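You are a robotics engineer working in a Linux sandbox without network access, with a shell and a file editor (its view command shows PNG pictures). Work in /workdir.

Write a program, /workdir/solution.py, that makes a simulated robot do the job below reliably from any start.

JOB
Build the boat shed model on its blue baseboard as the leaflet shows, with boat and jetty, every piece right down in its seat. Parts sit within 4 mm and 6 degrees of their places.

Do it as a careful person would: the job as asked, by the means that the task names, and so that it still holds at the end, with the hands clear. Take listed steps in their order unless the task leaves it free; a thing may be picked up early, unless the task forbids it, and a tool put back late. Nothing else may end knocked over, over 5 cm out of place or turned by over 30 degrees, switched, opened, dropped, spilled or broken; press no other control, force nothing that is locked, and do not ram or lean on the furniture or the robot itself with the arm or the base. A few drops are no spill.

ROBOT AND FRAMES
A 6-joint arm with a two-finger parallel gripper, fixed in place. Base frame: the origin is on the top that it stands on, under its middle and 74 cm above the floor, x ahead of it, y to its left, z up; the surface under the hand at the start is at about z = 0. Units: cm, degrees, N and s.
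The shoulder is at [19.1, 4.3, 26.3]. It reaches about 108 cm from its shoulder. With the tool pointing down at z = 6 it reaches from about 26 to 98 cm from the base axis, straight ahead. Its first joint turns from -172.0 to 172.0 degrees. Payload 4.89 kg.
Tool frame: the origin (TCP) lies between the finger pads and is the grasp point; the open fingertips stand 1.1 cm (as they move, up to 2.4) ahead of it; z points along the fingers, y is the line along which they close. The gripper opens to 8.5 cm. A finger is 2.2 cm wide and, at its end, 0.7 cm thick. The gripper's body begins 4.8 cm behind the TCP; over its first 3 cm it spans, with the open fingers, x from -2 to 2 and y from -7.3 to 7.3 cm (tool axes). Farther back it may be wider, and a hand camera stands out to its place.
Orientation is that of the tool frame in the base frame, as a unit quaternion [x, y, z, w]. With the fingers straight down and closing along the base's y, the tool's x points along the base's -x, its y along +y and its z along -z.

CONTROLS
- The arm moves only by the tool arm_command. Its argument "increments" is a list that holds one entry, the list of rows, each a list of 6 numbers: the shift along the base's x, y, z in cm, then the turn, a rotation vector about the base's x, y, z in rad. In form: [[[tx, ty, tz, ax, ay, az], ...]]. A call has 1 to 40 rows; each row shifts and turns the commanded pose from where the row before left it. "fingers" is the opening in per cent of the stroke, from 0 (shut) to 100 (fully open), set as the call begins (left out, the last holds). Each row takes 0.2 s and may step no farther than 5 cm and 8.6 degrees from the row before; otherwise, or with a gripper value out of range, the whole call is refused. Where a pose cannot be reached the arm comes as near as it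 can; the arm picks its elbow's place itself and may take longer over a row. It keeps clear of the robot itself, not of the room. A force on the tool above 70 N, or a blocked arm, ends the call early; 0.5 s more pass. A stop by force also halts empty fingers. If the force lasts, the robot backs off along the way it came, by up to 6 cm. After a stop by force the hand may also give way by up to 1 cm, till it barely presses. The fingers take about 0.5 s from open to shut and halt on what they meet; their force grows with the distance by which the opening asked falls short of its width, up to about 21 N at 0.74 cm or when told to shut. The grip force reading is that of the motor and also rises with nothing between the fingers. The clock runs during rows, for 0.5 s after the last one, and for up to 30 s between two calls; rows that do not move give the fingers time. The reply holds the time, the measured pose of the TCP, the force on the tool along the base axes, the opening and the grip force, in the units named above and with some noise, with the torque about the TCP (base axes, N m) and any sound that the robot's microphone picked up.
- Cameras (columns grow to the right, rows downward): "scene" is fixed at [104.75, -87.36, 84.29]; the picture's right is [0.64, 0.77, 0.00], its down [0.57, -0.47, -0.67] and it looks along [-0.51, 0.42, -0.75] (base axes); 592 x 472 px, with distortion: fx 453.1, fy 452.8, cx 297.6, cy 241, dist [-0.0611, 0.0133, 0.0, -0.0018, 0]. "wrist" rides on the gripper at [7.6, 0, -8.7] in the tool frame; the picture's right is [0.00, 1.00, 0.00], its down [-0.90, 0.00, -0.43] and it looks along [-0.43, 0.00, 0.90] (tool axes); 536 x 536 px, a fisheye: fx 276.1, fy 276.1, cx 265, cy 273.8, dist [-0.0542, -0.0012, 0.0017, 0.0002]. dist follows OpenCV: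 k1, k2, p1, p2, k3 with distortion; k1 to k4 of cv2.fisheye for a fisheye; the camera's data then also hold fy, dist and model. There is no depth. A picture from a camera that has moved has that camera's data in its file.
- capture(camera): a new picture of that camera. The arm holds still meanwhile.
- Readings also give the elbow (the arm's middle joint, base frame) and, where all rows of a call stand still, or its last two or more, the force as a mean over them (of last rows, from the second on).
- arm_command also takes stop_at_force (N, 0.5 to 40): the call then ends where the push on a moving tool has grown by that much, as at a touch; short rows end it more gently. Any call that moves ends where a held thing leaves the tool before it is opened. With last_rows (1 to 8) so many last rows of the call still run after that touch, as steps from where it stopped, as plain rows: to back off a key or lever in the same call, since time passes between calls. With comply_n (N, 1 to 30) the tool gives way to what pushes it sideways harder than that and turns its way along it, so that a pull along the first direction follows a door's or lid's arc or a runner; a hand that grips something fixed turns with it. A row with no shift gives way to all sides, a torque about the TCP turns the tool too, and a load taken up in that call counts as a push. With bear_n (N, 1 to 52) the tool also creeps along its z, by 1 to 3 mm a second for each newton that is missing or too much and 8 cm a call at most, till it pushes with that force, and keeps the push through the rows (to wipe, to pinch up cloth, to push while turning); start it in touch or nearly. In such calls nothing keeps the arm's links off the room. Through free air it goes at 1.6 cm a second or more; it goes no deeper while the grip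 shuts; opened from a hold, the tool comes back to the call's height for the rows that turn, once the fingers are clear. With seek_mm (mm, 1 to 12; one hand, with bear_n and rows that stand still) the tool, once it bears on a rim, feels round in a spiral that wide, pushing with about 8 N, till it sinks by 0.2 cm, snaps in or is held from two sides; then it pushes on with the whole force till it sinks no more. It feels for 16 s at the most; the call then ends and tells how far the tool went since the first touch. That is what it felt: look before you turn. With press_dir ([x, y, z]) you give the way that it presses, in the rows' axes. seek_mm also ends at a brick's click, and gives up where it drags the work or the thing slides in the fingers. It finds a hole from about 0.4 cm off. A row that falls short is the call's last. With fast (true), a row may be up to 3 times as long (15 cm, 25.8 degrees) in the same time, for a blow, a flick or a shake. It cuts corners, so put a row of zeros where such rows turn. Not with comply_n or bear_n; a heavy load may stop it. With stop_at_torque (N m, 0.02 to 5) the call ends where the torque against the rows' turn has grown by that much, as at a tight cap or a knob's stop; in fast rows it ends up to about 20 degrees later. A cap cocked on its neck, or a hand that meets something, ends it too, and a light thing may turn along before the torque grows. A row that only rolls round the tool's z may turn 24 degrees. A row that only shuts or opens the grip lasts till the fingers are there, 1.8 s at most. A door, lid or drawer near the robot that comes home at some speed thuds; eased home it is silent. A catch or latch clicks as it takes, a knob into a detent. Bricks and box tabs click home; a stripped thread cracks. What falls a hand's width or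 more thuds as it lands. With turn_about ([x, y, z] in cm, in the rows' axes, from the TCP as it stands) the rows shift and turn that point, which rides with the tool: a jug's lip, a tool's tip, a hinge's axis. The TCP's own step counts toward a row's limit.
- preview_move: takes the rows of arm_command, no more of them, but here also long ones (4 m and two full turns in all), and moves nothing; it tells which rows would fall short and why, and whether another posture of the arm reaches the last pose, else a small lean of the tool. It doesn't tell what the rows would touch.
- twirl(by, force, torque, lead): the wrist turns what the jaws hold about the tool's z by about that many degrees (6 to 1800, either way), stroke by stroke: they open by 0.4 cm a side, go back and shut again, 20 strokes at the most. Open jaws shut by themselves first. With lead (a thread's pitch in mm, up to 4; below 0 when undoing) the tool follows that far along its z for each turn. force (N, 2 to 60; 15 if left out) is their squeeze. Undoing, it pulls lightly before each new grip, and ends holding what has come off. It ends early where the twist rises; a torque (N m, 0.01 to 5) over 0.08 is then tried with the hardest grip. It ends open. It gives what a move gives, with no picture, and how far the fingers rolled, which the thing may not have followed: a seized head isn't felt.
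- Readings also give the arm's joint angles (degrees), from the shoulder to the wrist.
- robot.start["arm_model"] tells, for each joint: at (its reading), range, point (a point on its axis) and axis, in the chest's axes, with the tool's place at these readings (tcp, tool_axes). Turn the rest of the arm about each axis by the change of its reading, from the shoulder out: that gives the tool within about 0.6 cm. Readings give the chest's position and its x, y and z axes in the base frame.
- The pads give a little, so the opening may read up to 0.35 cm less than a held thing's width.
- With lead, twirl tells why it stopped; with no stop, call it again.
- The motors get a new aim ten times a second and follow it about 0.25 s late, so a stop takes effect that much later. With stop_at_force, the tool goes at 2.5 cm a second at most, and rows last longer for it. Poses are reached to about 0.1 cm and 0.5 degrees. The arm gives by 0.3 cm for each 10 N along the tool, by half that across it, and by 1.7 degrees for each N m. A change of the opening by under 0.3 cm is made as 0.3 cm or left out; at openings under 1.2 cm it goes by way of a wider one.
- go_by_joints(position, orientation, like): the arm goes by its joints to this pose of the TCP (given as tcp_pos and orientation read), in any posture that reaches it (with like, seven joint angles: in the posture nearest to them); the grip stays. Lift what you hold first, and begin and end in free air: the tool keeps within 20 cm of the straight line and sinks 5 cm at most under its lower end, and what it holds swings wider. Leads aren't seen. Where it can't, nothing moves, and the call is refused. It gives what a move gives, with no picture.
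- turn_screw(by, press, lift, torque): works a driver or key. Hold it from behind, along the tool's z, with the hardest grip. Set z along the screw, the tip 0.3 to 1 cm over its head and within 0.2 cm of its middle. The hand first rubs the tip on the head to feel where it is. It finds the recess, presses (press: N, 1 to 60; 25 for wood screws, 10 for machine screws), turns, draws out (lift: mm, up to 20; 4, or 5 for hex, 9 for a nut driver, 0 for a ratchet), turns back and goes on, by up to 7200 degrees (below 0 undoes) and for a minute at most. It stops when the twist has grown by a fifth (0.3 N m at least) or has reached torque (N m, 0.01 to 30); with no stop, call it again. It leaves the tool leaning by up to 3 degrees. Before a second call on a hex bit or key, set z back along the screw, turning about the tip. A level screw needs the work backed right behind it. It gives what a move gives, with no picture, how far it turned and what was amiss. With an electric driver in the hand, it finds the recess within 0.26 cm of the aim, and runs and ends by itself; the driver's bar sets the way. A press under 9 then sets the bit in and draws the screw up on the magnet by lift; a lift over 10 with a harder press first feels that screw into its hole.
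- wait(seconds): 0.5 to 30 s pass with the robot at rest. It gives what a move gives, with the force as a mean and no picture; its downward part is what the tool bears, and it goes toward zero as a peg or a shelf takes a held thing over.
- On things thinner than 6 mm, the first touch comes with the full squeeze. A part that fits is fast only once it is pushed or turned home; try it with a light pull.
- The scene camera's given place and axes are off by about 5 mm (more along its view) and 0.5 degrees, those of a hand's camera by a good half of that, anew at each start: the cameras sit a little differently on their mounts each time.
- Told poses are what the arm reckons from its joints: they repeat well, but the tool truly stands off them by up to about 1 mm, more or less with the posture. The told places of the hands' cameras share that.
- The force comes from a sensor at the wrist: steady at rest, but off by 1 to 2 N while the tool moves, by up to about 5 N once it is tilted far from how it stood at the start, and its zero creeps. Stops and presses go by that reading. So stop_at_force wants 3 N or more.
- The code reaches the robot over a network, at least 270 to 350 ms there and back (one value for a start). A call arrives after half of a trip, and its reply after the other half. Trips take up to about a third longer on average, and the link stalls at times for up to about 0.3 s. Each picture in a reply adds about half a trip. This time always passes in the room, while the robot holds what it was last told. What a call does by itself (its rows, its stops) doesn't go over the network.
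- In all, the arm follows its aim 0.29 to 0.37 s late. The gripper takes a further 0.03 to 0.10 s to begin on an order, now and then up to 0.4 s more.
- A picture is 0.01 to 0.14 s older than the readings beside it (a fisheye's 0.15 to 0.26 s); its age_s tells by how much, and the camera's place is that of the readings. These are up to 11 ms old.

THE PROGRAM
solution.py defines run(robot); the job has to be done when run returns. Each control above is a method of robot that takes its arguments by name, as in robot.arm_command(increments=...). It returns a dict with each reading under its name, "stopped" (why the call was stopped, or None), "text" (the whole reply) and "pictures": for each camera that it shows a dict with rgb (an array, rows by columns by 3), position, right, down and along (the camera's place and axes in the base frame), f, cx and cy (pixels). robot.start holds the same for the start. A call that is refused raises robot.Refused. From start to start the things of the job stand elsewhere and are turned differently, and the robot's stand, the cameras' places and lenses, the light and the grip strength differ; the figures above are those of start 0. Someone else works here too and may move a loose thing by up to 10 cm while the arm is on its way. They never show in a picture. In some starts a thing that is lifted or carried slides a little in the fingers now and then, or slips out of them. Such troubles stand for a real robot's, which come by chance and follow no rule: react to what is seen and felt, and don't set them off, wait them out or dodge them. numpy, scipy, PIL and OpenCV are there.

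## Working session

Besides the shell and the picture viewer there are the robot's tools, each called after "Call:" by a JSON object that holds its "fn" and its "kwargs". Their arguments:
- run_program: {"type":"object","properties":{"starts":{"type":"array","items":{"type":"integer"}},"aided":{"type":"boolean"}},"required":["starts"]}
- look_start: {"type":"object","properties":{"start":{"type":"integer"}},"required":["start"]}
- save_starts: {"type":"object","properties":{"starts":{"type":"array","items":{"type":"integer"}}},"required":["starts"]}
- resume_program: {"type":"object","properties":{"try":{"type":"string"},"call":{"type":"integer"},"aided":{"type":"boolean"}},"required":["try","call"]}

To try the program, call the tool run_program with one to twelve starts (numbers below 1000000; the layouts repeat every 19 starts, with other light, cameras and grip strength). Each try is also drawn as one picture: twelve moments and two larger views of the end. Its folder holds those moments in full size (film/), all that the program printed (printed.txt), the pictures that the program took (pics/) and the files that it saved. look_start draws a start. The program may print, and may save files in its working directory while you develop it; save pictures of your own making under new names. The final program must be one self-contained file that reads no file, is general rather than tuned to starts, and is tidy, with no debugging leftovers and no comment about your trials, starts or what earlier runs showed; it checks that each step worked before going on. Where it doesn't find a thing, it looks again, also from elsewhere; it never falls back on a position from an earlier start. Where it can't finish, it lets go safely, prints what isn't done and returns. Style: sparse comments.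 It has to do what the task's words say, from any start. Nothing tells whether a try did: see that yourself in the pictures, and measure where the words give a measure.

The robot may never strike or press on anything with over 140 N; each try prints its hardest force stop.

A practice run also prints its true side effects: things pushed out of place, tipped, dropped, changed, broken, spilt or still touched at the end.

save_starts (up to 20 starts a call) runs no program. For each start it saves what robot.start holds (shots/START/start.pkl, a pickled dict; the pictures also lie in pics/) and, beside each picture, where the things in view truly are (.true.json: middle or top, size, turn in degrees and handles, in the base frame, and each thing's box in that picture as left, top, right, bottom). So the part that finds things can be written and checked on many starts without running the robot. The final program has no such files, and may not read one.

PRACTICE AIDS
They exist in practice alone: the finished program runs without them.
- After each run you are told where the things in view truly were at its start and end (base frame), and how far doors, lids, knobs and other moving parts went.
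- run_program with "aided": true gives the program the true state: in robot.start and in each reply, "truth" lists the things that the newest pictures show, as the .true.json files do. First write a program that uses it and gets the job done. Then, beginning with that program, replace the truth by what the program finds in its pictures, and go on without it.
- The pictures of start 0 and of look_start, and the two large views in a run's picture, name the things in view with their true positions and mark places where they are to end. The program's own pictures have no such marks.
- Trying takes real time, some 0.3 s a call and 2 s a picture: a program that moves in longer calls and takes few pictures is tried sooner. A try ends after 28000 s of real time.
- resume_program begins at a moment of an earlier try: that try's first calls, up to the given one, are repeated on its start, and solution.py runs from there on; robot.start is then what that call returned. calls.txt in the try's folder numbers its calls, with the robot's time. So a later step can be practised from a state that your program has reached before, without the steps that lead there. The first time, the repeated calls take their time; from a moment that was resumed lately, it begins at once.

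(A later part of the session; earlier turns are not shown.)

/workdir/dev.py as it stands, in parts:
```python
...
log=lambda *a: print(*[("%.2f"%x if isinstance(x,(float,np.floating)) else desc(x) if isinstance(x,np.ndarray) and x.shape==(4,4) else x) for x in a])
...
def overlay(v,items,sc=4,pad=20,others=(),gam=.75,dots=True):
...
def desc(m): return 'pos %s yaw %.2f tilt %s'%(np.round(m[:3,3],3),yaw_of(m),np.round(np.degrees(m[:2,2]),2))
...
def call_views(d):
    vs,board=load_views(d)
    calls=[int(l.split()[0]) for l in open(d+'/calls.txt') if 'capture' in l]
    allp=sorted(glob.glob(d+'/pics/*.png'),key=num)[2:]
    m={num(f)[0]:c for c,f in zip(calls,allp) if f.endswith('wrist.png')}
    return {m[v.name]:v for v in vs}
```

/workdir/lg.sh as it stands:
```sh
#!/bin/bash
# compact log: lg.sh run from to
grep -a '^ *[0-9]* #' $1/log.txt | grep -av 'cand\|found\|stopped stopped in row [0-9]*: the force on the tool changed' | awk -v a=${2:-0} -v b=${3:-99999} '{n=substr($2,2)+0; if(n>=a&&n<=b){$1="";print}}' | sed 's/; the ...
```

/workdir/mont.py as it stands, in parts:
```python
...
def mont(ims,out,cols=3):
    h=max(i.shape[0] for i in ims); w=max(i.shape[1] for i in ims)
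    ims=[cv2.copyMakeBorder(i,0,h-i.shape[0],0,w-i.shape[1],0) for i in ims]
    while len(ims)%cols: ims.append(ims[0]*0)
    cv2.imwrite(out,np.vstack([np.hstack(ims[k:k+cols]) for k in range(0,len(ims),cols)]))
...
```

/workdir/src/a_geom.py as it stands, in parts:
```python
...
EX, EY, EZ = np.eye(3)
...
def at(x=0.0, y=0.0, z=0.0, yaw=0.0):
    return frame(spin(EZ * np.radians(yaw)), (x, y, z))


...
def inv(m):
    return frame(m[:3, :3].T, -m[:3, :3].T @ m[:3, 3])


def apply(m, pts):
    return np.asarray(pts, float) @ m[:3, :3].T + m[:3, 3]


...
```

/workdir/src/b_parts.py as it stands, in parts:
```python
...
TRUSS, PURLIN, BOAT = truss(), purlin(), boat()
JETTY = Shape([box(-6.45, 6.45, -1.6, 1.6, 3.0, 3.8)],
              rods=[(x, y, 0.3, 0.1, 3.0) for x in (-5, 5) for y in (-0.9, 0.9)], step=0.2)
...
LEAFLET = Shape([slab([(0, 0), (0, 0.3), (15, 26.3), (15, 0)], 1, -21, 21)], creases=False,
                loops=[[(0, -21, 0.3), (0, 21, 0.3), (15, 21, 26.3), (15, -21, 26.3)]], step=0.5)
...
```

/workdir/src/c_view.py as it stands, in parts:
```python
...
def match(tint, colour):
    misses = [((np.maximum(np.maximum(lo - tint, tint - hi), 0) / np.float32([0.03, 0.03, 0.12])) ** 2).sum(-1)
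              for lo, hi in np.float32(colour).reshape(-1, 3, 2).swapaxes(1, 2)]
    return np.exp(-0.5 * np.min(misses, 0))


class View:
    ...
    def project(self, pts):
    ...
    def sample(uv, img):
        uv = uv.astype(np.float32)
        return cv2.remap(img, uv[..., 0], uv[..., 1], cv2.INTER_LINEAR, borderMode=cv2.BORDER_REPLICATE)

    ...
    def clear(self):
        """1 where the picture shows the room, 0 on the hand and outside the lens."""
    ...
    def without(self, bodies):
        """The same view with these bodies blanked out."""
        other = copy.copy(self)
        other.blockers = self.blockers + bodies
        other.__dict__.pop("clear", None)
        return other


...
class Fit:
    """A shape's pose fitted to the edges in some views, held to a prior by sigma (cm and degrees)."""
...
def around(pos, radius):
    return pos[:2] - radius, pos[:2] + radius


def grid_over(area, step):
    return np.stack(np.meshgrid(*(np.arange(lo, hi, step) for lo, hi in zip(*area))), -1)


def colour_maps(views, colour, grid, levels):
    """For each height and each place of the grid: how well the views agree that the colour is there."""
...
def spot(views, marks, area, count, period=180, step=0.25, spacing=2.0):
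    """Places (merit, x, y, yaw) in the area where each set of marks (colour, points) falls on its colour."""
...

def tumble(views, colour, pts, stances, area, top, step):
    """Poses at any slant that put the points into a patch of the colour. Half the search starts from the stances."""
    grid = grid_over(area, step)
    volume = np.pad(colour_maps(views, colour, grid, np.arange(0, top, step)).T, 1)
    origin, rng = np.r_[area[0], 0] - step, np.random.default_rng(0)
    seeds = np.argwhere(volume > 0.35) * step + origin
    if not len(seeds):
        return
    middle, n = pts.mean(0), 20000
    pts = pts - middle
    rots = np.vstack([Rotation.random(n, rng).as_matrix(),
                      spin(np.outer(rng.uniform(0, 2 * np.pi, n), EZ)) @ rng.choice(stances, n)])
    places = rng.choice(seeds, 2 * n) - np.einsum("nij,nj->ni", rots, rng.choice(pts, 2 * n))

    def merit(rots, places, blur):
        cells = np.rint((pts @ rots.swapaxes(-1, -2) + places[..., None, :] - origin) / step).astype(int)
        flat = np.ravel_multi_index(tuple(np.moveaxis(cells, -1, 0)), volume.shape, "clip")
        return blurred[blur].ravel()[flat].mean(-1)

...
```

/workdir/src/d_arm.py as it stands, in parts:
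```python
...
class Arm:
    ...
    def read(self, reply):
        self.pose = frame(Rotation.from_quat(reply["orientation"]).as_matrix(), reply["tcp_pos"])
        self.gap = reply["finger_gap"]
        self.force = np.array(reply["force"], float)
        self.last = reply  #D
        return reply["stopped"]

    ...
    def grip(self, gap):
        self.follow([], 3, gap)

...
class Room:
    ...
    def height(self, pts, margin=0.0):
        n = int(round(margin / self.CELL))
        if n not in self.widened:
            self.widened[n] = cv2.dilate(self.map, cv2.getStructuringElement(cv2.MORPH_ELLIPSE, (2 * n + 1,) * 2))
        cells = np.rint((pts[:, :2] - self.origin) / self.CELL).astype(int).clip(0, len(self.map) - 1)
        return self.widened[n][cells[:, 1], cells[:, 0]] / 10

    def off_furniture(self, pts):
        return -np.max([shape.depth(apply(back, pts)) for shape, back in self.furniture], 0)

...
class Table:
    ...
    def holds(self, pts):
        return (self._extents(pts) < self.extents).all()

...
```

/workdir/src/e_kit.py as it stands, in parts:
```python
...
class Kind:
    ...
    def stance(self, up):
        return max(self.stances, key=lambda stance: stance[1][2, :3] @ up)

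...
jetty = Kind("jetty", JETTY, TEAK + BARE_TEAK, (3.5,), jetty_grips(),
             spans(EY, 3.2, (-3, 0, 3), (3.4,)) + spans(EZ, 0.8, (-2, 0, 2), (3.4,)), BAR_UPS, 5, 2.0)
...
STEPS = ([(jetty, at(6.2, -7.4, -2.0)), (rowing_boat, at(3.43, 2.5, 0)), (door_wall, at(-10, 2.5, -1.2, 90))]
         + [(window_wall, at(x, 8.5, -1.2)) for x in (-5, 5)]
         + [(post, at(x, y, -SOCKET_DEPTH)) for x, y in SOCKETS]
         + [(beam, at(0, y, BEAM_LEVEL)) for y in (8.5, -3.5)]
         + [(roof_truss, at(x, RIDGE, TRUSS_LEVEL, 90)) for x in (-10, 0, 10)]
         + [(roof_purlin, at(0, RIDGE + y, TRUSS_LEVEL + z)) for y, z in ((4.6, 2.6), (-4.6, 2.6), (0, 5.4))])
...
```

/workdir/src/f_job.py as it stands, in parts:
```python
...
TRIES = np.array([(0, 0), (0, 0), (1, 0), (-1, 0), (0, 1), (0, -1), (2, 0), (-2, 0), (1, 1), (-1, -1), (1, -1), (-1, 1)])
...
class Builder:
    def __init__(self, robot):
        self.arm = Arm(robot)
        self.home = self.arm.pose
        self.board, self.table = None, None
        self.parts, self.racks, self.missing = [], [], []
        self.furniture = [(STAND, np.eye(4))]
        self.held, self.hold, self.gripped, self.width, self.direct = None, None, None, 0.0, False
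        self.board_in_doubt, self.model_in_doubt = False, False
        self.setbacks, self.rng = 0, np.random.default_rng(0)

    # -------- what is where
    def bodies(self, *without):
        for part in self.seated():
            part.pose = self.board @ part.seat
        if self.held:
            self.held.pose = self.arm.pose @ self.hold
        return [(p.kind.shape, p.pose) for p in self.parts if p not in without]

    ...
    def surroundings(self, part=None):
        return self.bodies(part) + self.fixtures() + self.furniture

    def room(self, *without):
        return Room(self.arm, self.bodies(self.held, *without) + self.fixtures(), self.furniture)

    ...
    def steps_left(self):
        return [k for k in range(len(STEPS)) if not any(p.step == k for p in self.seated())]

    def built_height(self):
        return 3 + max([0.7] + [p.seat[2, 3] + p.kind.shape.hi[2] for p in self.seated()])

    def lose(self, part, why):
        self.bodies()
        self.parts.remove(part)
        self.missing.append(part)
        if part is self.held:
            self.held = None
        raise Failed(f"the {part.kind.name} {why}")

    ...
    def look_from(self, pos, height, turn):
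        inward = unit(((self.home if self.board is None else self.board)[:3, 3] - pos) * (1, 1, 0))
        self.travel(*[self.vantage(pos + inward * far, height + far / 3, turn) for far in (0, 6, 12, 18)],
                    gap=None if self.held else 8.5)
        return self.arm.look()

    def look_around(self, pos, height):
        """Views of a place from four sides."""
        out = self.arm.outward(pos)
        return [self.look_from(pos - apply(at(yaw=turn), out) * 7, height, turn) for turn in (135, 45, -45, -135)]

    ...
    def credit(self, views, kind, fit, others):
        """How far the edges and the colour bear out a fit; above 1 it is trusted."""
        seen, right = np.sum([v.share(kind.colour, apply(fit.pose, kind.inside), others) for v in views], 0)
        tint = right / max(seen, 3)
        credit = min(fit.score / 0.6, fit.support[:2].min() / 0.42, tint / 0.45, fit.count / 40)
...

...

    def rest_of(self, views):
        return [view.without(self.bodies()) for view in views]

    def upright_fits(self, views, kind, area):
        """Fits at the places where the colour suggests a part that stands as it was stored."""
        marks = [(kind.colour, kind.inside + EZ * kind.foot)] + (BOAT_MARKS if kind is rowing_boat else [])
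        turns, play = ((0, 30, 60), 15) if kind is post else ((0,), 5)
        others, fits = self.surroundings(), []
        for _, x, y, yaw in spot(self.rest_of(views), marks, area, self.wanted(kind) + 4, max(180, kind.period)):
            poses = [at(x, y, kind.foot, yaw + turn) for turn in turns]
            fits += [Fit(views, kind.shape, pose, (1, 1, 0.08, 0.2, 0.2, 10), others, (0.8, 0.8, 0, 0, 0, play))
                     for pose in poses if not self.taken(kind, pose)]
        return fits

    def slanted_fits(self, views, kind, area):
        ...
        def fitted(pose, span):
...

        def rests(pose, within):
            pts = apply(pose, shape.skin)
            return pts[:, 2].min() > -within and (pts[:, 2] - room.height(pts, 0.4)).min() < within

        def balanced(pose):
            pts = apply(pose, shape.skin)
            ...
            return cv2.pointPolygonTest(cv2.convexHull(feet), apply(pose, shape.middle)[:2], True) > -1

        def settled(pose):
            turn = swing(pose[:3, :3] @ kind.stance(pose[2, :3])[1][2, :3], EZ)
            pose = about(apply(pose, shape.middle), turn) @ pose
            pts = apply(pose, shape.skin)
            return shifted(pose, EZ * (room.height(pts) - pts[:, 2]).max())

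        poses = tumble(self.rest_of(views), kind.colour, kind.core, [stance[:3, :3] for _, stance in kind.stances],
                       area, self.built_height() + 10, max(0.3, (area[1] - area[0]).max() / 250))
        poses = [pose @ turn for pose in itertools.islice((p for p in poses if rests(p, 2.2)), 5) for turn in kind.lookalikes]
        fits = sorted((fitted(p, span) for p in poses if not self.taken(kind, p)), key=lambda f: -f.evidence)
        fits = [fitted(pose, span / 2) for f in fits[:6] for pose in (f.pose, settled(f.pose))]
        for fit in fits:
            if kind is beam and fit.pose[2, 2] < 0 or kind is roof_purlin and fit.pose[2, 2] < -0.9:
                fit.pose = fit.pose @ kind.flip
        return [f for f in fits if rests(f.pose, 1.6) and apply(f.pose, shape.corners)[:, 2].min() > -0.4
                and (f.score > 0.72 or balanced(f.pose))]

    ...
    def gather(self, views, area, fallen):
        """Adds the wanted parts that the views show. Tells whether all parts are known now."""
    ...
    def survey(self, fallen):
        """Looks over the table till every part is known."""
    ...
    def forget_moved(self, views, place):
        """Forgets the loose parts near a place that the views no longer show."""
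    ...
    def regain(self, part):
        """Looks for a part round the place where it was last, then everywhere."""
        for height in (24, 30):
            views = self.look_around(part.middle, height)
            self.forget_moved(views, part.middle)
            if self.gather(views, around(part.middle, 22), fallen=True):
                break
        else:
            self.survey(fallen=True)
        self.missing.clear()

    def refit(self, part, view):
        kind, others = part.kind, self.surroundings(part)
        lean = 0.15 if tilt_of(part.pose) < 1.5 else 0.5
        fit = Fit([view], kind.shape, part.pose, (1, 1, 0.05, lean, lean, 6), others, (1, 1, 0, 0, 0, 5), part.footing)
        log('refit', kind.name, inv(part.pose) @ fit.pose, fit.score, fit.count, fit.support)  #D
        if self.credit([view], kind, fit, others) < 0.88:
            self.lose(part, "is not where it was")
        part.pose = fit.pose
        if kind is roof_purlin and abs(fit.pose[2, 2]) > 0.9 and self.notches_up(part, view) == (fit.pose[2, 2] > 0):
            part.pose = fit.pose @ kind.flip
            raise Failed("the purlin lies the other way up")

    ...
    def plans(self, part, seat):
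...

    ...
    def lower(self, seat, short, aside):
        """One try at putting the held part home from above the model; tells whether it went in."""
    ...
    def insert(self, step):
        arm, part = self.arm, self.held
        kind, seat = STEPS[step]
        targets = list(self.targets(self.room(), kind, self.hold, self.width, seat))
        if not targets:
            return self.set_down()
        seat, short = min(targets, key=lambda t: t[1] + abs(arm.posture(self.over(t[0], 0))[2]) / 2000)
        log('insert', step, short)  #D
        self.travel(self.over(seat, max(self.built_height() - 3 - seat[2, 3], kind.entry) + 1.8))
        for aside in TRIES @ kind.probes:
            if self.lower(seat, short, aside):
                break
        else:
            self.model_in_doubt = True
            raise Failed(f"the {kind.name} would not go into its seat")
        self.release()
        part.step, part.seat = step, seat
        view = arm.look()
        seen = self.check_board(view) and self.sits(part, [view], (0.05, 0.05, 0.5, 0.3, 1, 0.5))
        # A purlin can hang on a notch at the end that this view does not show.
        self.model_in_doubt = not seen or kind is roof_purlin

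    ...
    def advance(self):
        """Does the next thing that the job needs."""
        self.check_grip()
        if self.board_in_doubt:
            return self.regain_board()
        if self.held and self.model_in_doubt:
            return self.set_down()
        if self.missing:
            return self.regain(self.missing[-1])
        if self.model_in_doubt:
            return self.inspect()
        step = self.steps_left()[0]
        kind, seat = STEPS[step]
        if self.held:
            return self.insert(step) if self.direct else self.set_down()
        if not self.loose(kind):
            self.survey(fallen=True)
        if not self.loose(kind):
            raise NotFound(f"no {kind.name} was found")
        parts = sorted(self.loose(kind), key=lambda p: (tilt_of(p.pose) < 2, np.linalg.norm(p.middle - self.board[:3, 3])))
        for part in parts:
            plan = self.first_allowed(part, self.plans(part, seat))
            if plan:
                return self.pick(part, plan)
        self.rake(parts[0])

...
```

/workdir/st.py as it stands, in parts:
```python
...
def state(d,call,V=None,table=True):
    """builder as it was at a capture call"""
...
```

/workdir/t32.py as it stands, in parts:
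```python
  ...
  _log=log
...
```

```bash
cd /workdir; sed -n 22,48p src/b_parts.py; cat st.py; cat mkres.py
```

```text
def truss():
    def roof(x):
        return 1.2 + 0.7 * (8.5 - x)
    half = [[(8.5, 1.2), (5.25, roof(5.25)), (5.25, 1.37), (5.5, 1.2)],
            [(5.5, 1.2), (5.5, 3.0), (3.95, 3.0), (3.95, 2.28)],
            [(3.95, 2.28), (3.95, roof(3.95)), (0.65, roof(0.65)), (0.65, 4.6)]]
    solids = [box(-8.5, 8.5, -0.7, 0.7, 0, 1.2), box(-0.65, 0.65, -0.7, 0.7, 1.2, 5.8)]
    solids += [slab([(s * x, z) for x, z in part], 1, -0.7, 0.7) for part in half for s in (-1, 1)]
    return Shape(solids, step=0.25)


def purlin():
    feet = [(-12.5, -10.75), (-9.25, -0.75), (0.75, 9.25), (10.75, 12.5)]
    return Shape([box(-12.5, 12.5, -0.6, 0.6, 0.4, 1.9)] + [box(a, b, -0.6, 0.6, 0, 0.5) for a, b in feet], step=0.25)


def boat():
    def around(side, z):
        return [(x, y, z) for x, y in side] + [(x, -y, z) for x, y in side[-2::-1]]
    rim = around([(-5.95, 1.4), (-2.95, 1.9), (0.65, 1.9), (3.55, 1.15), (5.95, 0)], 2.3)
    well = around([(-5.65, 1.15), (-2.93, 1.6), (0.61, 1.6), (3.45, 0.87), (5.25, 0)], 2.3)
    band = around([(-5.95, 1.34), (-2.95, 1.82), (0.65, 1.82), (3.32, 1.1), (5.53, 0)], 0.8)
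    keel = around([(-5.95, 1.31), (-2.95, 1.78), (0.65, 1.78), (3.19, 1.08), (5.3, 0)], 0)
    return Shape([np.array(rim + keel)], loops=[rim, well, band, keel], creases=False, step=0.2)


WINDOW_WALL, DOOR_WALL = wall(4.1, (1.95, 4.1, 6.85)), wall(5.1, (1.85, 1.25, 7.2))
from t32 import *
import dev
def state(d,call,V=None,table=True):
    """builder as it was at a capture call"""
    r=R(); r.start=pickle.load(open('shots/0/start.pkl','rb')); b=Builder(r); b.arm.allows=lambda p:True
    V=V or call_views(d); v=V[call]; hold,b.board,parts,racks=v.more
    b.arm.pose=b.arm.aim=v.tool; b.arm.mount=v.mount
    for name,pose,step,seat,held in parts:
        p=Part(NAMES[name],pose); p.step,p.seat=step,seat; b.parts.append(p)
        if held: b.held,b.hold,b.gripped=p,hold,hold
    ks=[k for k in KINDS if k.rack for _ in range(sum(s is k for s,_ in STEPS))]
    b.racks=[(k.rack,m) for k,m in zip(ks,racks)]
    cs=sorted(V)
    if table:
        vs=[V[c] for c in cs[5:12]]; area=around(V[cs[6]].more[1][:3,3],62)
        b.table=Table(vs,area,b.arm.shoulder); b.furniture.append((PARTITION,b.table.back)); b.find_leaflet(vs,area)
    return b,V
from st import *
import base64,zlib
d,c=sys.argv[1],int(sys.argv[2]); b,V=state(d,c)
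mount=pickle.load(open(d+'/log.pkl','rb'))[1]
S=dict(fu=[m for _,m in b.furniture],more=V[c].more,mount=mount,table=b.table.__dict__,gap=round(float(V[c].blockers[0][0].solids[2][:,1].max()*-2-.04),2))
S['table']['space']=S['table']['space'].astype(np.float32).round(1)
open('exp/state.py','w').write('''

import pickle,base64,zlib
def restore(robot):
    S=pickle.loads(zlib.decompress(base64.b64decode(%r)))
    b=Builder(robot); b.arm.mount[:]=S['mount']; hold,b.board,parts,racks=S['more']; N={k.name:k for k in KINDS}
    for name,pose,step,seat,held in parts:
        p=Part(N[name],pose); p.step,p.seat=step,seat; b.parts.append(p)
        if held: b.held,b.hold,b.gripped,b.width,b.direct=p,hold,hold,b.arm.gap,True
    ks=[k for k in KINDS if k.rack for _ in range(sum(s is k for s,_ in STEPS))]
    b.racks=[(k.rack,m) for k,m in zip(ks,racks)]
    b.table=Table.__new__(Table); b.table.__dict__.update(S['table']); b.home=upright((34,-44,35),180)
    b.furniture=list(zip((STAND,PARTITION,LEAFLET),S['fu']))
    return b
'''%base64.b64encode(zlib.compress(pickle.dumps(S))).decode())
```

```bash
cd /workdir; cat > t70.py <<'E'
from st import *
d='runs/029_start95'
V=call_views(d); cs=[c for c in sorted(V) if 676<c<700]; print(cs)
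b,V=state(d,cs[3],V)
views=[V[c] for c in cs[:4]]
kind=roof_purlin; seat=b.board@STEPS[18][1]
area=around(seat[:3,3],22)
true=Fit(views,PURLIN,seat,(0.3,0.3,0.5,1.5,1.5,1.5),b.surroundings(),(.5,.5,.8,2.4,2.4,2.4)); print(desc(inv(seat)@true.pose),true.score,true.count,b.credit(views,kind,true,b.surroundings()))
rest=b.rest_of(views)
for v in rest:
    uv=v.project(apply(true.pose,kind.core))[None]; print('clear %.2f match %.2f'%(v.sample(uv,v.clear).mean(), match(v.sample(uv,v.tint)[0],kind.colour).mean()))
for p in itertools.islice(tumble(rest,kind.colour,kind.core,[s[:3,:3] for _,s in kind.stances],area,b.built_height()+10,.3),8): print(desc(inv(seat)@p))
ims=[(v.img[:,:,::-1]*(0.4+0.6*v.clear[...,None])).astype(np.uint8) for v in rest]
b2,V=state(d,800,V); P=b2.board
ph=at(-10.02,-36.76,8.86,-175.5)
for c in [c for c in sorted(V) if 777<c<=807][-5:-1:3]+[807]:
    v=V[c]; im=v.img[:,:,::-1].astype(np.uint8).copy()
    part=[p for p in V[807].more[2] if p[0]=='purlin' and p[3] is None][0]
    for u in v.project(apply(part[1],PURLIN.pts[::6])): cv2.circle(im,(int(u[0]),int(u[1])),1,(255,0,255),-1)
    ims.append(im)
mont(ims[:3]+ims[4:],'tmp/o.png',3)
print([ (s is LEAFLET,desc(p)) for s,p in b.furniture]); print(b.room().off_furniture(apply(part[1],PURLIN.skin)).min(), b.table.holds(apply(part[1],PURLIN.corners)))
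E
OMP_NUM_THREADS=1 python3 t70.py 2>&1 | tail -20
```

```text
[680, 683, 686, 689, 693, 696, 699]
leaflet pos [ -1.556 -45.96    0.028] yaw -141.80 tilt [0.   0.01] 1.00 217
  cand purlin pos [ 34.028 -52.384  17.642] yaw 127.63 tilt [-3.89  0.07] 0.84 1046 [0.799 0.868] 0.80 1.41
pos [-0.027 -0.012  0.606] yaw 0.02 tilt [2.41 3.01] 0.8440620883742819 1046 1.40677014729047
clear 0.06 match 0.81
clear 0.04 match 0.54
clear 0.06 match 0.97
clear 0.04 match 0.97
pos [ 5.597 -3.091 -5.908] yaw -112.01 tilt [56.32 -3.34]
pos [ 5.076 -3.774 -7.447] yaw 62.16 tilt [55.54 -9.9 ]
pos [ 6.567 -1.214 -1.868] yaw -114.18 tilt [55.24  4.45]
pos [ 6.519 -5.098 -9.7  ] yaw 66.31 tilt [-56.14   7.36]
pos [  6.098  -5.906 -11.11 ] yaw 63.99 tilt [-55.53  11.78]
pos [  4.707  -8.505 -26.441] yaw -152.97 tilt [-57.1    0.99]
pos [  3.385  -8.254 -26.33 ] yaw 102.73 tilt [ 55.06 -15.77]
pos [  2.714  -8.378 -22.176] yaw -158.38 tilt [56.98  1.15]
leaflet pos [ -1.556 -45.96    0.028] yaw -141.80 tilt [0.   0.01] 1.00 217
[(False, 'pos [0. 0. 0.] yaw 0.00 tilt [0. 0.]'), (False, 'pos [ -0.574 -87.351   0.   ] yaw -135.00 tilt [0. 0.]'), (True, 'pos [ -1.556 -45.96    0.028] yaw -141.80 tilt [0.   0.01]')]
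-4.218371650395076 True
```

View /workdir/tmp/o.png

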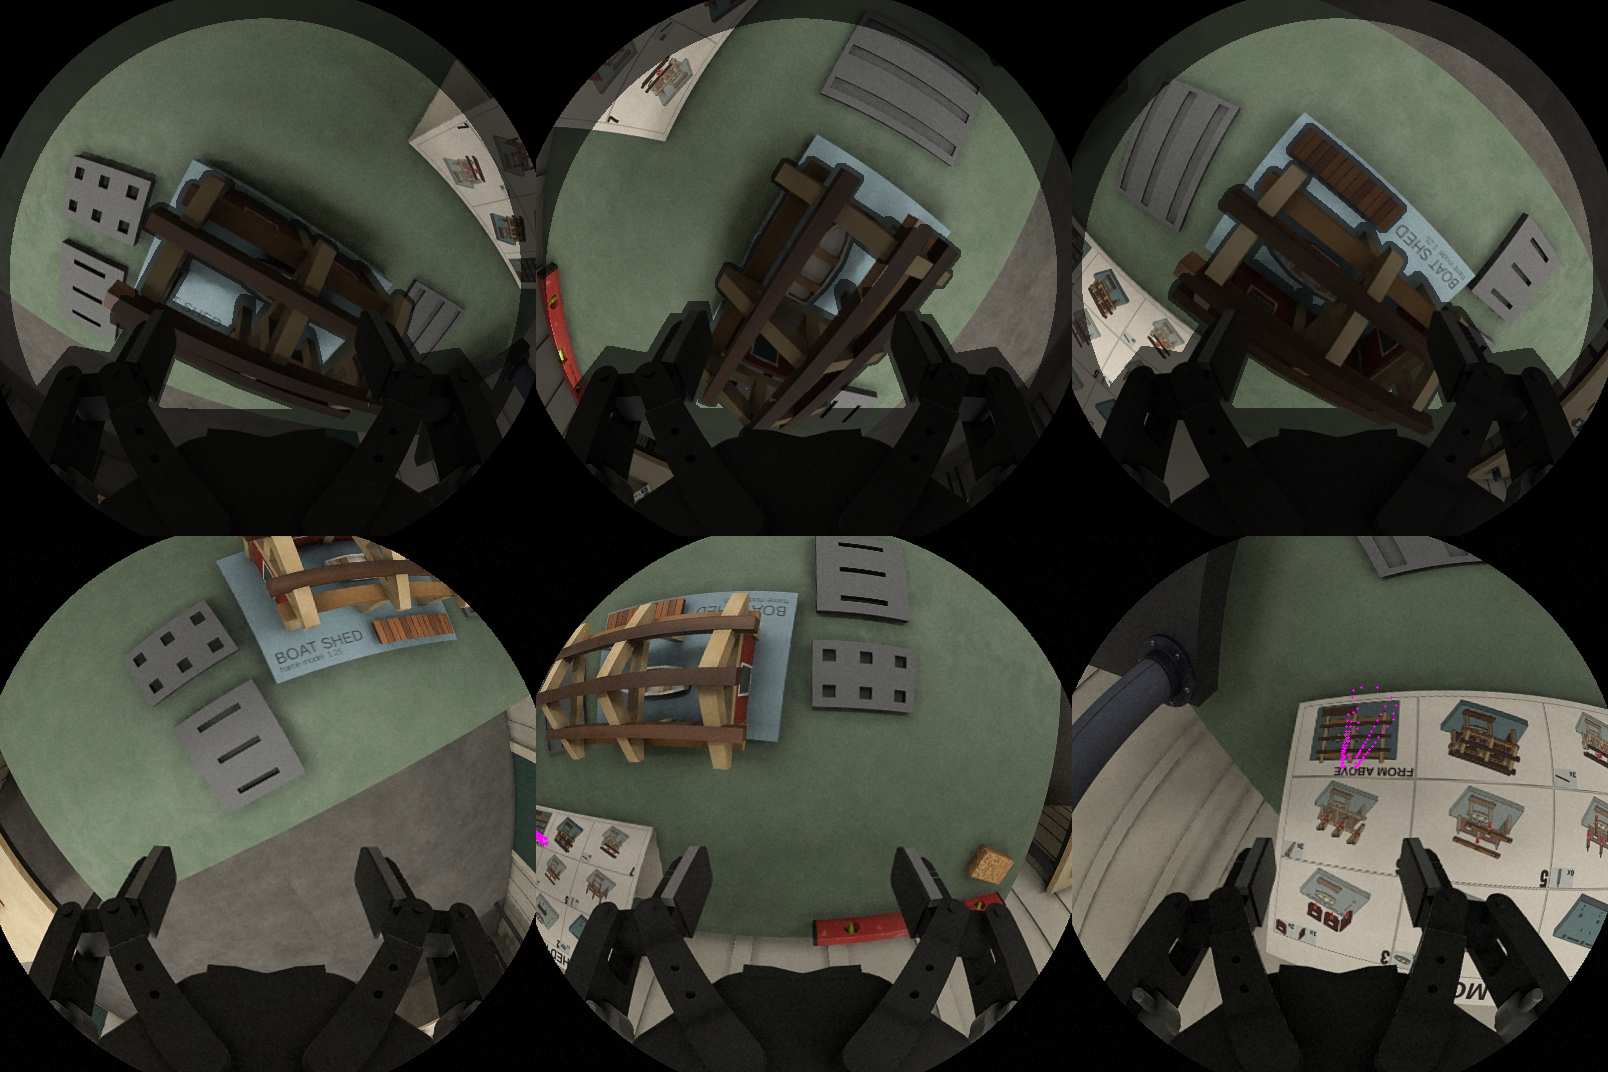

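```bash
cd /workdir; python3 - <<'E'
p='src/f_job.py'; s=open(p).read()
s=s.replace('''            pts = apply(pose, shape.skin)
            return pts[:, 2].min() > -within and (pts[:, 2] - room.height(pts, 0.4)).min() < within
''','''            pts = apply(pose, shape.skin)
            return (min(pts[:, 2].min(), room.off_furniture(pts).min()) > -within
                    and (pts[:, 2] - room.height(pts, 0.4)).min() < within)
''')
old=s[s.index("        poses = tumble(self.rest_of(views), kind.colour"):s.index("        fits = sorted((fitted(p, span) for p in poses")]
new='''        def suggested(blanked):
            poses = tumble([view.without(blanked) for view in views], kind, area, self.built_height() + 10)
            return list(itertools.islice((p for p in poses if rests(p, 2.2)), 5))

        # Blanking all known parts leaves the fewest false leads, but hides whatever lies on top of them.
        poses = suggested(self.bodies()) + suggested([body for body in self.bodies() if body[0] is shape])
        poses = [pose @ turn for pose in poses for turn in kind.lookalikes]
        poses += [self.board @ at(z=0.5) @ STEPS[k][1] for k in self.steps_left() if STEPS[k][0] is kind]
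'''
s=s.replace(old,new)
s=s.replace('''    def rest_of(self, views):
        return [view.without(self.bodies()) for view in views]

''','')
s=s.replace('''        others, fits = self.surroundings(), []
        for _, x, y, yaw in spot(self.rest_of(views), marks,''','''        rest, others, fits = [view.without(self.bodies()) for view in views], self.surroundings(), []
        for _, x, y, yaw in spot(rest, marks,''')
open(p,'w').write(s)
p='src/c_view.py'; s=open(p).read()
s=s.replace('''def tumble(views, colour, pts, stances, area, top, step):
    """Poses at any slant that put the points into a patch of the colour. Half the search starts from the stances."""
    grid = grid_over(area, step)
    volume = np.pad(colour_maps(views, colour, grid, np.arange(0, top, step)).T, 1)
''','''def tumble(views, kind, area, top):
    """Poses at any slant that put a part into a patch of its colour. Half the search starts from its stances."""
    step = max(0.3, (area[1] - area[0]).max() / 250)
    volume = np.pad(colour_maps(views, kind.colour, grid_over(area, step), np.arange(0, top, step)).T, 1)
''')
s=s.replace('''    middle, n = pts.mean(0), 20000
    pts = pts - middle
''','''    middle, n = kind.core.mean(0), 20000
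    pts, stances = kind.core - middle, [stance[:3, :3] for _, stance in kind.stances]
''')
open(p,'w').write(s)
E
grep -n 'LEAFLET =\|STAND =\|PARTITION =' -A2 src/b_parts.py
cat > t70.py <<'E'
from st import *
import time
d='runs/029_start95'
V=call_views(d); cs=[c for c in sorted(V) if 676<c<720]; print(cs)
for k in (0,4):
    b,V=state(d,cs[k+3],V)
    views=[V[c] for c in cs[k:k+4]]
    kind=roof_purlin; seat=b.board@STEPS[18][1]
    area=around(seat[:3,3],22)
    for p in itertools.islice(tumble([v.without([x for x in b.bodies() if x[0] is PURLIN]) for v in views],kind,area,b.built_height()+10),4): print(desc(inv(seat)@p))
    t0=time.time(); print(b.gather(views,area,True),time.time()-t0); print(desc(inv(seat)@b.parts[-1].pose))
    pl=next(b.plans(b.parts[-1],STEPS[18][1])); print(pl.grip.desc,pl.gap,pl.direct)
E
OMP_NUM_THREADS=1 python3 t70.py 2>&1 | tail -30
```

```text
56:STAND = Shape([box(-15.5, 15.3, -22, 22, 7, 10)], creases=False)
57:PARTITION = Shape([box(0, 50, -200, 200, 0, 200)], creases=False)
58:LEAFLET = Shape([slab([(0, 0), (0, 0.3), (15, 26.3), (15, 0)], 1, -21, 21)], creases=False,
59-                loops=[[(0, -21, 0.3), (0, 21, 0.3), (15, 21, 26.3), (15, -21, 26.3)]], step=0.5)
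60-
[680, 683, 686, 689, 693, 696, 699, 702, 706, 709, 712, 715, 718]
leaflet pos [ -1.556 -45.96    0.028] yaw -141.80 tilt [0.   0.01] 1.00 217
pos [ 0.407  3.368 -4.115] yaw -178.26 tilt [-1.41 41.12]
pos [-0.153  1.053  2.09 ] yaw -179.28 tilt [  0.52 -28.92]
pos [ 4.276 -7.665  0.075] yaw 152.62 tilt [-53.14  -3.05]
pos [ 6.421 -7.443 -0.829] yaw -47.57 tilt [-55.69   4.76]
  cand purlin pos [ 34.031 -52.382  17.642] yaw -52.37 tilt [-4.03 -0.03] 0.84 1047 [0.817 0.861] 0.82 1.41
found purlin pos [ 34.031 -52.382  17.642] yaw -52.37 tilt [-4.03 -0.03] 0.84
True 14.405442237854004
pos [-0.028 -0.015  0.605] yaw -179.98 tilt [2.41 3.18]
((-2.6, 0, 0.35), 180, 0, 0.0, 0.0) 3.4000000000000004 True
leaflet pos [ -1.556 -45.96    0.028] yaw -141.80 tilt [0.   0.01] 1.00 217
pos [-0.193  3.158 -4.528] yaw -179.21 tilt [-1.01 40.11]
pos [-0.205  0.032  0.468] yaw -0.38 tilt [ 3.04 25.46]
pos [ 0.571 -0.019  1.717] yaw -176.24 tilt [  9.82 -21.55]
pos [-1.01   0.027  2.081] yaw 176.04 tilt [ -6.33 -29.53]
  cand purlin pos [ 34.047 -52.389  17.627] yaw 127.66 tilt [-4.31 -0.24] 0.89 1257 [0.899 0.892] 0.82 1.48
found purlin pos [ 34.047 -52.389  17.627] yaw 127.66 tilt [-4.31 -0.24] 0.89
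True 19.124881505966187
pos [-0.043 -0.023  0.59 ] yaw 0.05 tilt [2.42 3.53]
((2.6, 0, 0.35), 0, 0, 0.0, 0.0) 3.4000000000000004 True
```

```bash
cd /workdir; python3 - <<'E'
p='src/f_job.py'; s=open(p).read()
s=s.replace('''        for aside in TRIES @ kind.probes:
            if self.lower(seat, short, aside):
''','''        for aside in itertools.islice(self.tries[step], len(TRIES)):
            if self.lower(seat, short, aside @ kind.probes):
''')
s=s.replace('''        self.setbacks, self.rng = 0, np.random.default_rng(0)
''','''        self.tries = [itertools.cycle(TRIES) for _ in STEPS]
        self.setbacks, self.rng = 0, np.random.default_rng(0)
''')
old=s[s.index("        for height in (24, 30):\n            views = self.look_around(part.middle"):s.index("    def refit(self")]
new='''        self.missing = None
        for height in (24, 30):
            views = self.look_around(part.middle, height)
            self.forget_moved(views, part.middle)
            if self.gather(views, around(part.middle, 22), fallen=True):
                return
        self.survey(fallen=True)

'''
s=s.replace(old,new)
s=s.replace("self.parts, self.racks, self.missing = [], [], []","self.parts, self.racks, self.missing = [], [], None")
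s=s.replace("        self.missing.append(part)\n","        self.missing = part\n")
s=s.replace("self.regain(self.missing[-1])","self.regain(self.missing)")
s=s.replace("for far in (0, 6, 12, 18)]","for far in (0, 6, 12, 18, 30)]")
open(p,'w').write(s)
E
grep -n 'missing' src/*.py exp/*.py | cut -c1-140
./lg.sh runs/029_start97 112 135 200 | grep -v ' board \|truth-est'; echo; ./lg.sh runs/029_start99 36 100 160 | grep -v ' board \|truth-est\| hold ' | head -20;  grep -a 'found jetty' runs/029_start99/log.txt; echo; ./lg.sh runs/029_start103 540 575 200 | grep -v ' board \|truth-est\| hold '; grep -a 'stopped\|found purlin' runs/029_start103/log.txt | tail -14 | cut -c1-200
```

```text
src/f_job.py:44:        self.parts, self.racks, self.missing = [], [], None
src/f_job.py:87:        self.missing = part
src/f_job.py:331:        self.missing = None
src/f_job.py:693:        if self.missing:
src/f_job.py:694:            return self.regain(self.missing)
exp/e8.py:6:    a=b.arm; p=b.missing[-1]; log('DROP at',p.pose,'home',p.home); print('DROP',p.kind.name,_calls[0],desc(inv(p.home)@p.pose))
exp/p.py:3:    p=b.loose(jetty)[0]; b.parts.remove(p); b.missing.append(p)
 #113 sits boat [0.03 -0.01 0.06 | yaw 0.0 tilt 0.2 -0.0] 1.00 261 0.08
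 #114 plan door wall ((0, 0, 6.0), 0, 0, 0.0, 0.0) 2.80 True
 #117 refit door wall [-0.01 0.01 -0.00 | yaw 0.4 tilt 0.0 -0.0] 0.88 150 [1. 0.8 1. 0.8 1. 0.94]
 #120 gripped 0.59 [ 0.5 -0.1 1.1] [-0.03 -0.02 -0.03 | yaw 0.1 tilt 0.1 0.1]
 #121 insert 2 0.00
 #124 hold [ 0.09 0. 1.25 0.09 0.43 -0.02] 0.69 111 [0.31 0.04 0.5 ]
 #124 hold [ -0.01 0. 0.2 0. -10.69 0.02] 0.36 94 [0.22 0.01 0.68]
 #124 SLID
 #126 TROUBLE the hand was held up on its way
 #127 insert 2 0.00
 #130 hold [-0. 0.02 0.82 0.05 -0.51 0.04] 0.82 100 [1. 1. 1.]
 #130 hold [-0. 0.02 0.83 0.05 -0.61 0.04] 0.82 99 [1. 1. 1.]
 #130 SLID
 #133 hold [-0.03 -0. -0.03 0.08 -0.12 -0.11] 0.91 98 [1. 1. 1.]
 #133 hold [ 0.06 -0.01 -0.37 0.11 2.57 -0.06] 0.75 137 [0.99 1. 0.99]
 #134 left [-0. 0.04 1.44 -0.01 0.04 1.46] [ 0.2 -0.2 0.2]
 #135 left [-0.04 0.03 0.08 -0.05 0.03 0.08] [ 0.8 -0.5 1.3]
 #135 left [-0.04 0.03 0.08 -0.05 0.03 0.08] [ 0.8 -0.5 1.3]

 #38 leaflet [5.48 -50.46 0.02 | yaw -145.3 tilt 0.0 0.0] 0.96 217
 #61 plan jetty ((0, 0, 3.4), 0, 24, 0, 0) 5.40 False
 #64 refit jetty [-0.39 0.06 0.04 | yaw 0.4 tilt -0.0 0.0] 0.48 214 [0.36 0.56 0.29 0.58 0.28 0.45]
 #64 TROUBLE the jetty is not where it was
 #77 plan jetty ((0, 0, 3.4), 0, 24, 0, 0) 5.40 False
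 #80 refit jetty [-0.39 -0.03 0.03 | yaw -0.1 tilt -0.0 0.0] 0.53 214 [0.4 0.64 0.31 0.68 0.3 0.59]
 #80 TROUBLE the jetty is not where it was
 #93 plan jetty ((0, 0, 3.4), 0, 24, 0, 0) 5.40 False
 #96 refit jetty [-0.08 -0.04 0.01 | yaw -0.0 tilt -0.1 -0.1] 0.70 210 [0.53 0.67 0.7 0.71 0.67 0.54]
 #99 gripped 3.21 [-1.1 -0.2 1. ] [0.04 -0.01 -0.03 | yaw 0.3 tilt -0.3 0.1]
 #100 places [(np.float64(0.7), 0), (np.float64(0.5), 0), (np.float64(0.4), 0), (np.float64(0.2), 0), (np.float64(0.5), 0), (np.float64(1.1), 0), (np.float64(0.
 134 #38 found jetty [80.73 -68.67 -0.06 | yaw 138.2 tilt -0.0 0.0] 0.65
 222 #76 found jetty [80.64 -68.71 0.01 | yaw 138.7 tilt 0.1 -0.1] 0.66
 257 #92 found jetty [80.64 -68.74 -0.01 | yaw 138.7 tilt 0.0 -0.0] 0.66

 #540 preview would fall short: row 4 (row 4: the arm would meet the robot's body; short by 0.8 cm and 0.0 degrees; no clear posture reaches the last pose from here; it does with the tool turned by [0
 #541 plan purlin ((-2.6, 0, 0.35), 0, 0, 0.0, 0.0) 3.40 True
 #544 refit purlin [0.07 0.04 -0.01 | yaw 0.2 tilt -0.0 -0.0] 0.85 212 [1. 0.81 1. 0.83 1. 0.64]
 #544 notches up 0.89
 #547 refit purlin [-0.06 0.05 -0.01 | yaw -0.1 tilt -0.0 -0.0] 0.92 203 [1. 0.93 1. 0.93 1. 0.9 ]
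 #547 notches up 0.94
 #549 aim reset 0.56 0.17
 #549 stopped fell short [-0.3 0.8 0.3]
 #550 TROUBLE the purlin could not be reached without touching something
 #564 preview would fall short: row 4 (row 4: the arm would meet the robot's body; short by 0.7 cm and 0.0 degrees; no clear posture reaches the last pose from here; it does with the tool turned by [0
 #565 preview would fall short: row 5 (row 5: the arm would meet the robot's body; short by 0.5 cm and 0.0 degrees; no clear posture reaches the last pose from here; it does with the tool turned by [-
 #566 plan purlin ((-4, 0, 0.35), 180, 0, 0.0, 0.0) 3.40 True
 #569 refit purlin [0.01 -0.04 -0.01 | yaw 0.1 tilt 0.0 -0.0] 0.85 211 [0.84 0.82 1. 0.83 1. 0.7 ]
 #569 notches up 0.53
 #572 refit purlin [-0.05 0.09 -0.01 | yaw -0.1 tilt -0.0 0.0] 0.94 171 [1. 0.88 0.95 0.89 0.76 0.75]
 #572 notches up 0.91
 #575 gripped 1.22 [ 0.1 -0.3 0.2] [0.06 0.00 -0.05 | yaw -0.4 tilt -0.0 -0.2]
 772 #349 stopped stopped in row 7: the force on the tool changed by as much as was asked; the commanded pose now lies on the row's line, as far along as the tool got [0.5 0.2 1.6]
 821 #373 stopped stopped in row 25: the force on the tool changed by as much as was asked; the commanded pose now lies on the row's line, as far along as the tool got [ 0.1 -0.3  1.4]
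 881 #398 stopped stopped in row 25: the force on the tool changed by as much as was asked; the commanded pose now lies on the row's line, as far along as the tool got [0.3 0.3 0.7]
 936 #424 stopped stopped in row 24: the force on the tool changed by as much as was asked; the commanded pose now lies on the row's line, as far along as the tool got [-0.4  0.8  1. ]
 984 #444 stopped stopped in row 19: the force on the tool changed by as much as was asked; the commanded pose now lies on the row's line, as far along as the tool got [ 1.5 -0.1  0.4]
 984 #444 staged [-0.11 -0.03 0.02 | yaw -0.1 tilt 0.4 0.0] [22.10 -74.48 0.00 | yaw 90.0 tilt 0.0 0.0] stopped in row 19: the force on the tool changed by as much as was asked; the commanded pose now
1046 #468 stopped stopped in row 40: the force on the tool changed by as much as was asked; the commanded pose now lies on the row's line, as far along as the tool got [-0.4  0.1  1. ]
1116 #500 stopped stopped in row 17: the force on the tool changed by as much as was asked; the commanded pose now lies on the row's line, as far along as the tool got [0.4 0.2 0.8]
1116 #500 staged [-0.07 -0.12 0.13 | yaw -0.4 tilt 0.2 0.4] [22.10 -74.48 0.00 | yaw 90.0 tilt 0.0 0.0] stopped in row 17: the force on the tool changed by as much as was asked; the commanded pose now
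1157 #522 stopped stopped in row 16: the force on the tool changed by as much as was asked; the commanded pose now lies on the row's line, as far along as the tool got [ 0.1  0.4 -0.6]
1177 #523 stopped stopped in row 31: the force on the tool changed by as much as was asked; the commanded pose now lies on the row's line, as far along as the tool got [0.7 0.2 1.7]
1212 #549 stopped fell short [-0.3  0.8  0.3]
1240 #563 found purlin [28.03 -13.20 0.13 | yaw 133.7 tilt 0.1 -0.1] 0.90
1295 #590 stopped stopped in row 40: the force on the tool changed by as much as was asked; the commanded pose now lies on the row's line, as far along as the tool got [-0.3  0.4  0.7]
```

```bash
cd /workdir; cat > t71.py <<'E'
from st import *
d='runs/029_start99'
V=call_views(d)
ims=[]
T=at(80.6,-68.7,0,138.4)
for c in (64,80,96):
    v=V[c]
    f=Fit([v],JETTY,T,(1,1,.05,.15,.15,6),[],(1,1,0,0,0,5)); print(desc(inv(T)@f.pose),f.score,f.support)
    f2=Fit([v],JETTY,T,(.1,.1,.05,.15,.15,1),[]); print(desc(inv(T)@f2.pose),f2.score,f2.support)
    ims+= [overlay(v,[(JETTY,f2.pose)],500,dots=False),overlay(v,[(JETTY,f2.pose)],500)]
    uv=v.project(apply(T,jetty.inside+EZ*.3))[None]; print(v.sample(uv,v.tint)[0].mean(0))
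mont(ims[:4],'tmp/o.png',4)
E
OMP_NUM_THREADS=1 python3 t71.py 2>&1 | tail -30
```

```text
pos [-0.106 -0.039 -0.011] yaw 0.24 tilt [-0.06 -0.01] 0.6985031181593079 [0.533 0.687 0.694 0.806 0.617 0.606]
pos [-0.096 -0.038 -0.003] yaw 0.23 tilt [-0.09 -0.01] 0.7203367070112245 [0.535 0.719 0.694 0.808 0.617 0.637]
[ 0.415 -0.074 -0.075]
pos [-0.437 -0.051  0.038] yaw 0.20 tilt [-0.04  0.03] 0.5030912580408832 [0.333 0.625 0.268 0.774 0.291 0.549]
pos [-0.046 -0.04   0.041] yaw 0.30 tilt [ 0.09 -0.06] 0.6730645454995491 [0.459 0.647 0.578 0.698 0.413 0.523]
[ 0.413 -0.076 -0.072]
pos [-0.135 -0.04  -0.002] yaw 0.31 tilt [-0.09 -0.08] 0.7048537823868042 [0.529 0.666 0.696 0.7   0.618 0.542]
pos [-0.064 -0.037  0.009] yaw 0.33 tilt [ 0.04 -0.1 ] 0.6957256292937187 [0.475 0.67  0.601 0.714 0.427 0.558]
[ 0.407 -0.074 -0.057]
```

View /workdir/tmp/o.png

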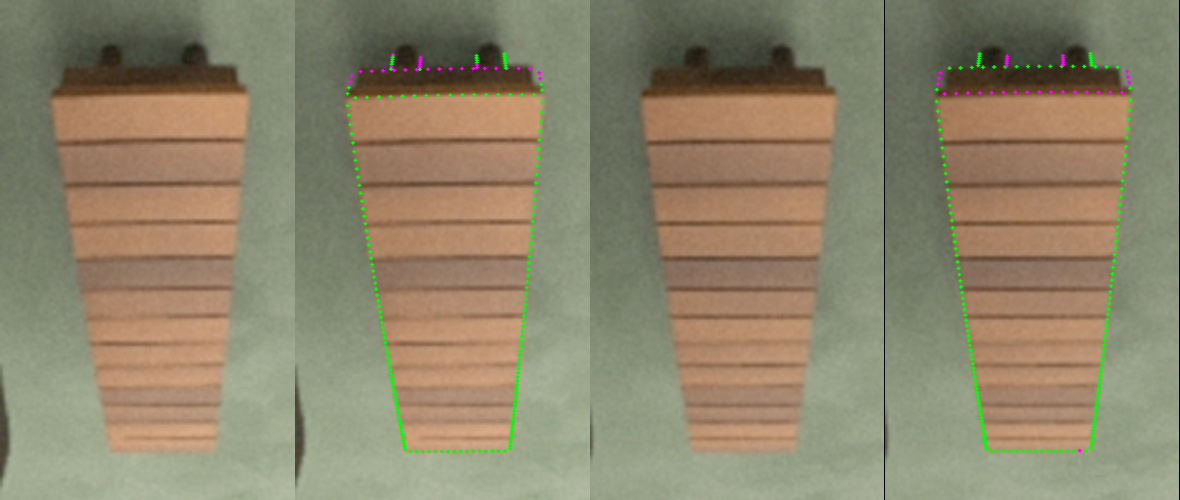

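```bash
cd /workdir; sed -n 112,205p src/a_geom.py; cat > t72.py <<'E'
from st import *
import dev
dev.log=lambda *a:None
S=[]
for d in sorted(glob.glob('runs/029*')):
    if '104' in d: continue
    V=call_views(d)
    cs=[int(l.split()[1][1:]) for l in open(d+'/log.txt',errors='ignore') if 'refit jetty' in l or 'sits jetty' in l]
    for c in cs[:3]:
        v=V[c]; P=[p for p in v.more[2] if p[0]=='jetty'][0]
        pose=P[1] if P[3] is None else v.more[1]@P[3]
        v.light; v.tint
        S.append((v,Fit([v],JETTY,pose,(.3,.3,.05,.15,.15,2),[]).pose))
pickle.dump(S,open('tmp/jv.pkl','wb'))
print(len(S))
E
OMP_NUM_THREADS=1 python3 t72.py
```

```text
    r = r / np.cos(np.pi / n)
    return [(x + r * np.cos(a), y + r * np.sin(a), z) for a in np.arange(n) * 2 * np.pi / n]


def along(a, b, step):
    a, b = np.array(a, float), np.array(b, float)
    length = np.linalg.norm(b - a)
    n = max(1, int(round(length / step)))
    s = 0.5 + (np.arange(n) + 0.5 - n / 2) / n * max(0.0, 1 - 0.1 / length)
    return a + s[:, None] * (b - a), np.tile(unit(b - a), (n, 1))


def skin(solids, step=0.6):
    """Points spread over the faces of convex solids."""
    pts = []
    for solid in solids:
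        for tri in solid[ConvexHull(solid).simplices]:
            n = int(np.linalg.norm(tri - tri[[1, 2, 0]], axis=1).max() / step) + 1
            mix = [(i, j, n - i - j) for i in range(n + 1) for j in range(n + 1 - i)]
            pts.append(np.array(mix) @ tri / n)
    pts = np.vstack(pts)
    thinned = pts[np.unique(np.rint(pts / (step * 0.8)), axis=0, return_index=True)[1]]
    return np.vstack([thinned, *solids])


class Shape:
    """Convex solids, upright rods and outlines drawn on faces, with points along their edges."""
    colour = None

    def __init__(self, solids, rods=(), loops=(), step=0.3, creases=True):
        rod_solids = [np.array(ring(x, y, r * 0.9, z0, 8) + ring(x, y, r * 0.9, z1, 8))
                      for x, y, r, z0, z1 in rods]
        hulls = [ConvexHull(s) for s in list(solids) + rod_solids]
        planes = [np.unique(h.equations.round(6) + 0.0, axis=0) for h in hulls]
        most = max(map(len, planes))
        self.planes = np.array([p[np.arange(most) % len(p)] for p in planes])
        self.solids = [h.points for h in hulls]
        self.corners = np.vstack(self.solids)
        self.lo, self.hi = self.corners.min(0), self.corners.max(0)
        self.middle, self.size = (self.lo + self.hi) / 2, self.hi - self.lo
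        rows = [np.zeros((0, 10))]
        for hull in hulls[:len(solids) if creases else 0]:
            for pts, tan in self._edges(hull, step):
                rows.append(np.c_[pts, tan, np.zeros((len(pts), 4))][self._is_crease(pts, tan[0])])
        for loop in loops:
            face = unit(np.cross(np.subtract(loop[1], loop[0]), np.subtract(loop[2], loop[0])))
            for a, b in zip(loop, loop[1:] + loop[:1]):
                pts, tan = along(a, b, step)
                rows.append(np.c_[pts, tan, np.tile(np.r_[face, 0], (len(pts), 1))])
        for x, y, r, z0, z1 in rods:
            pts, tan = along((x, y, z0), (x, y, z1), step / 2)
            rows += [np.c_[pts, tan, np.tile((0, 0, 0, side), (len(pts), 1))] for side in (r, -r)]
        self.edge = np.repeat(np.arange(len(rows)), [len(r) for r in rows])
        rows = np.vstack(rows)
        self.pts, self.tan, self.face, self.radius = rows[:, :3], rows[:, 3:6], rows[:, 6:9], rows[:, 9]

    @staticmethod
    def _edges(hull, step):
        for i, (face, others) in enumerate(zip(hull.simplices, hull.neighbors)):
            for k, j in enumerate(others):
                if j > i and hull.equations[i, :3] @ hull.equations[j, :3] < 0.94:
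                    yield along(*hull.points[np.delete(face, k)], step)

    def _is_crease(self, pts, tan):
        a = unit(np.cross(tan, EX if abs(tan[0]) < 0.7 else EY))
        ang = (np.arange(36) + 0.5) * np.pi / 18
        around = 0.02 * (np.cos(ang)[:, None] * a + np.sin(ang)[:, None] * np.cross(tan, a))
        inside = self.depth((pts[:, None] + around).reshape(-1, 3)) > -1e-4
        return inside.reshape(len(pts), -1).mean(1) < 0.45

    def skin(self):
        return skin(self.solids)

    def moved(self, m):
        other = copy.copy(self)
        normals = self.planes[..., :3] @ m[:3, :3].T
        other.planes = np.dstack([normals, self.planes[..., 3] - normals @ m[:3, 3]])
        other.pts, other.tan, other.face = apply(m, self.pts), self.tan @ m[:3, :3].T, self.face @ m[:3, :3].T
        return other

    def depth(self, pts):
        return -(pts @ self.planes[..., :3].transpose(0, 2, 1) + self.planes[:, None, :, 3]).max(2).min(0)

    def hides(self, pts, eye, grow):
        """Which of the points lie behind this shape, grown by a margin, as seen from the eye."""
        normals, offsets = self.planes[..., :3], self.planes[..., 3] - grow
        start = (normals @ eye + offsets)[:, None]
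        slope = (pts - eye) @ normals.transpose(0, 2, 1)
        slope[np.abs(slope) < 1e-9] = 1e-9
        t = -start / slope
        enter = np.where(slope < 0, t, 0).max(2)
        leave = np.where(slope > 0, t, 1).min(2)
        return (np.maximum(enter, 0) < np.minimum(leave, 1)).any(0)
33
```

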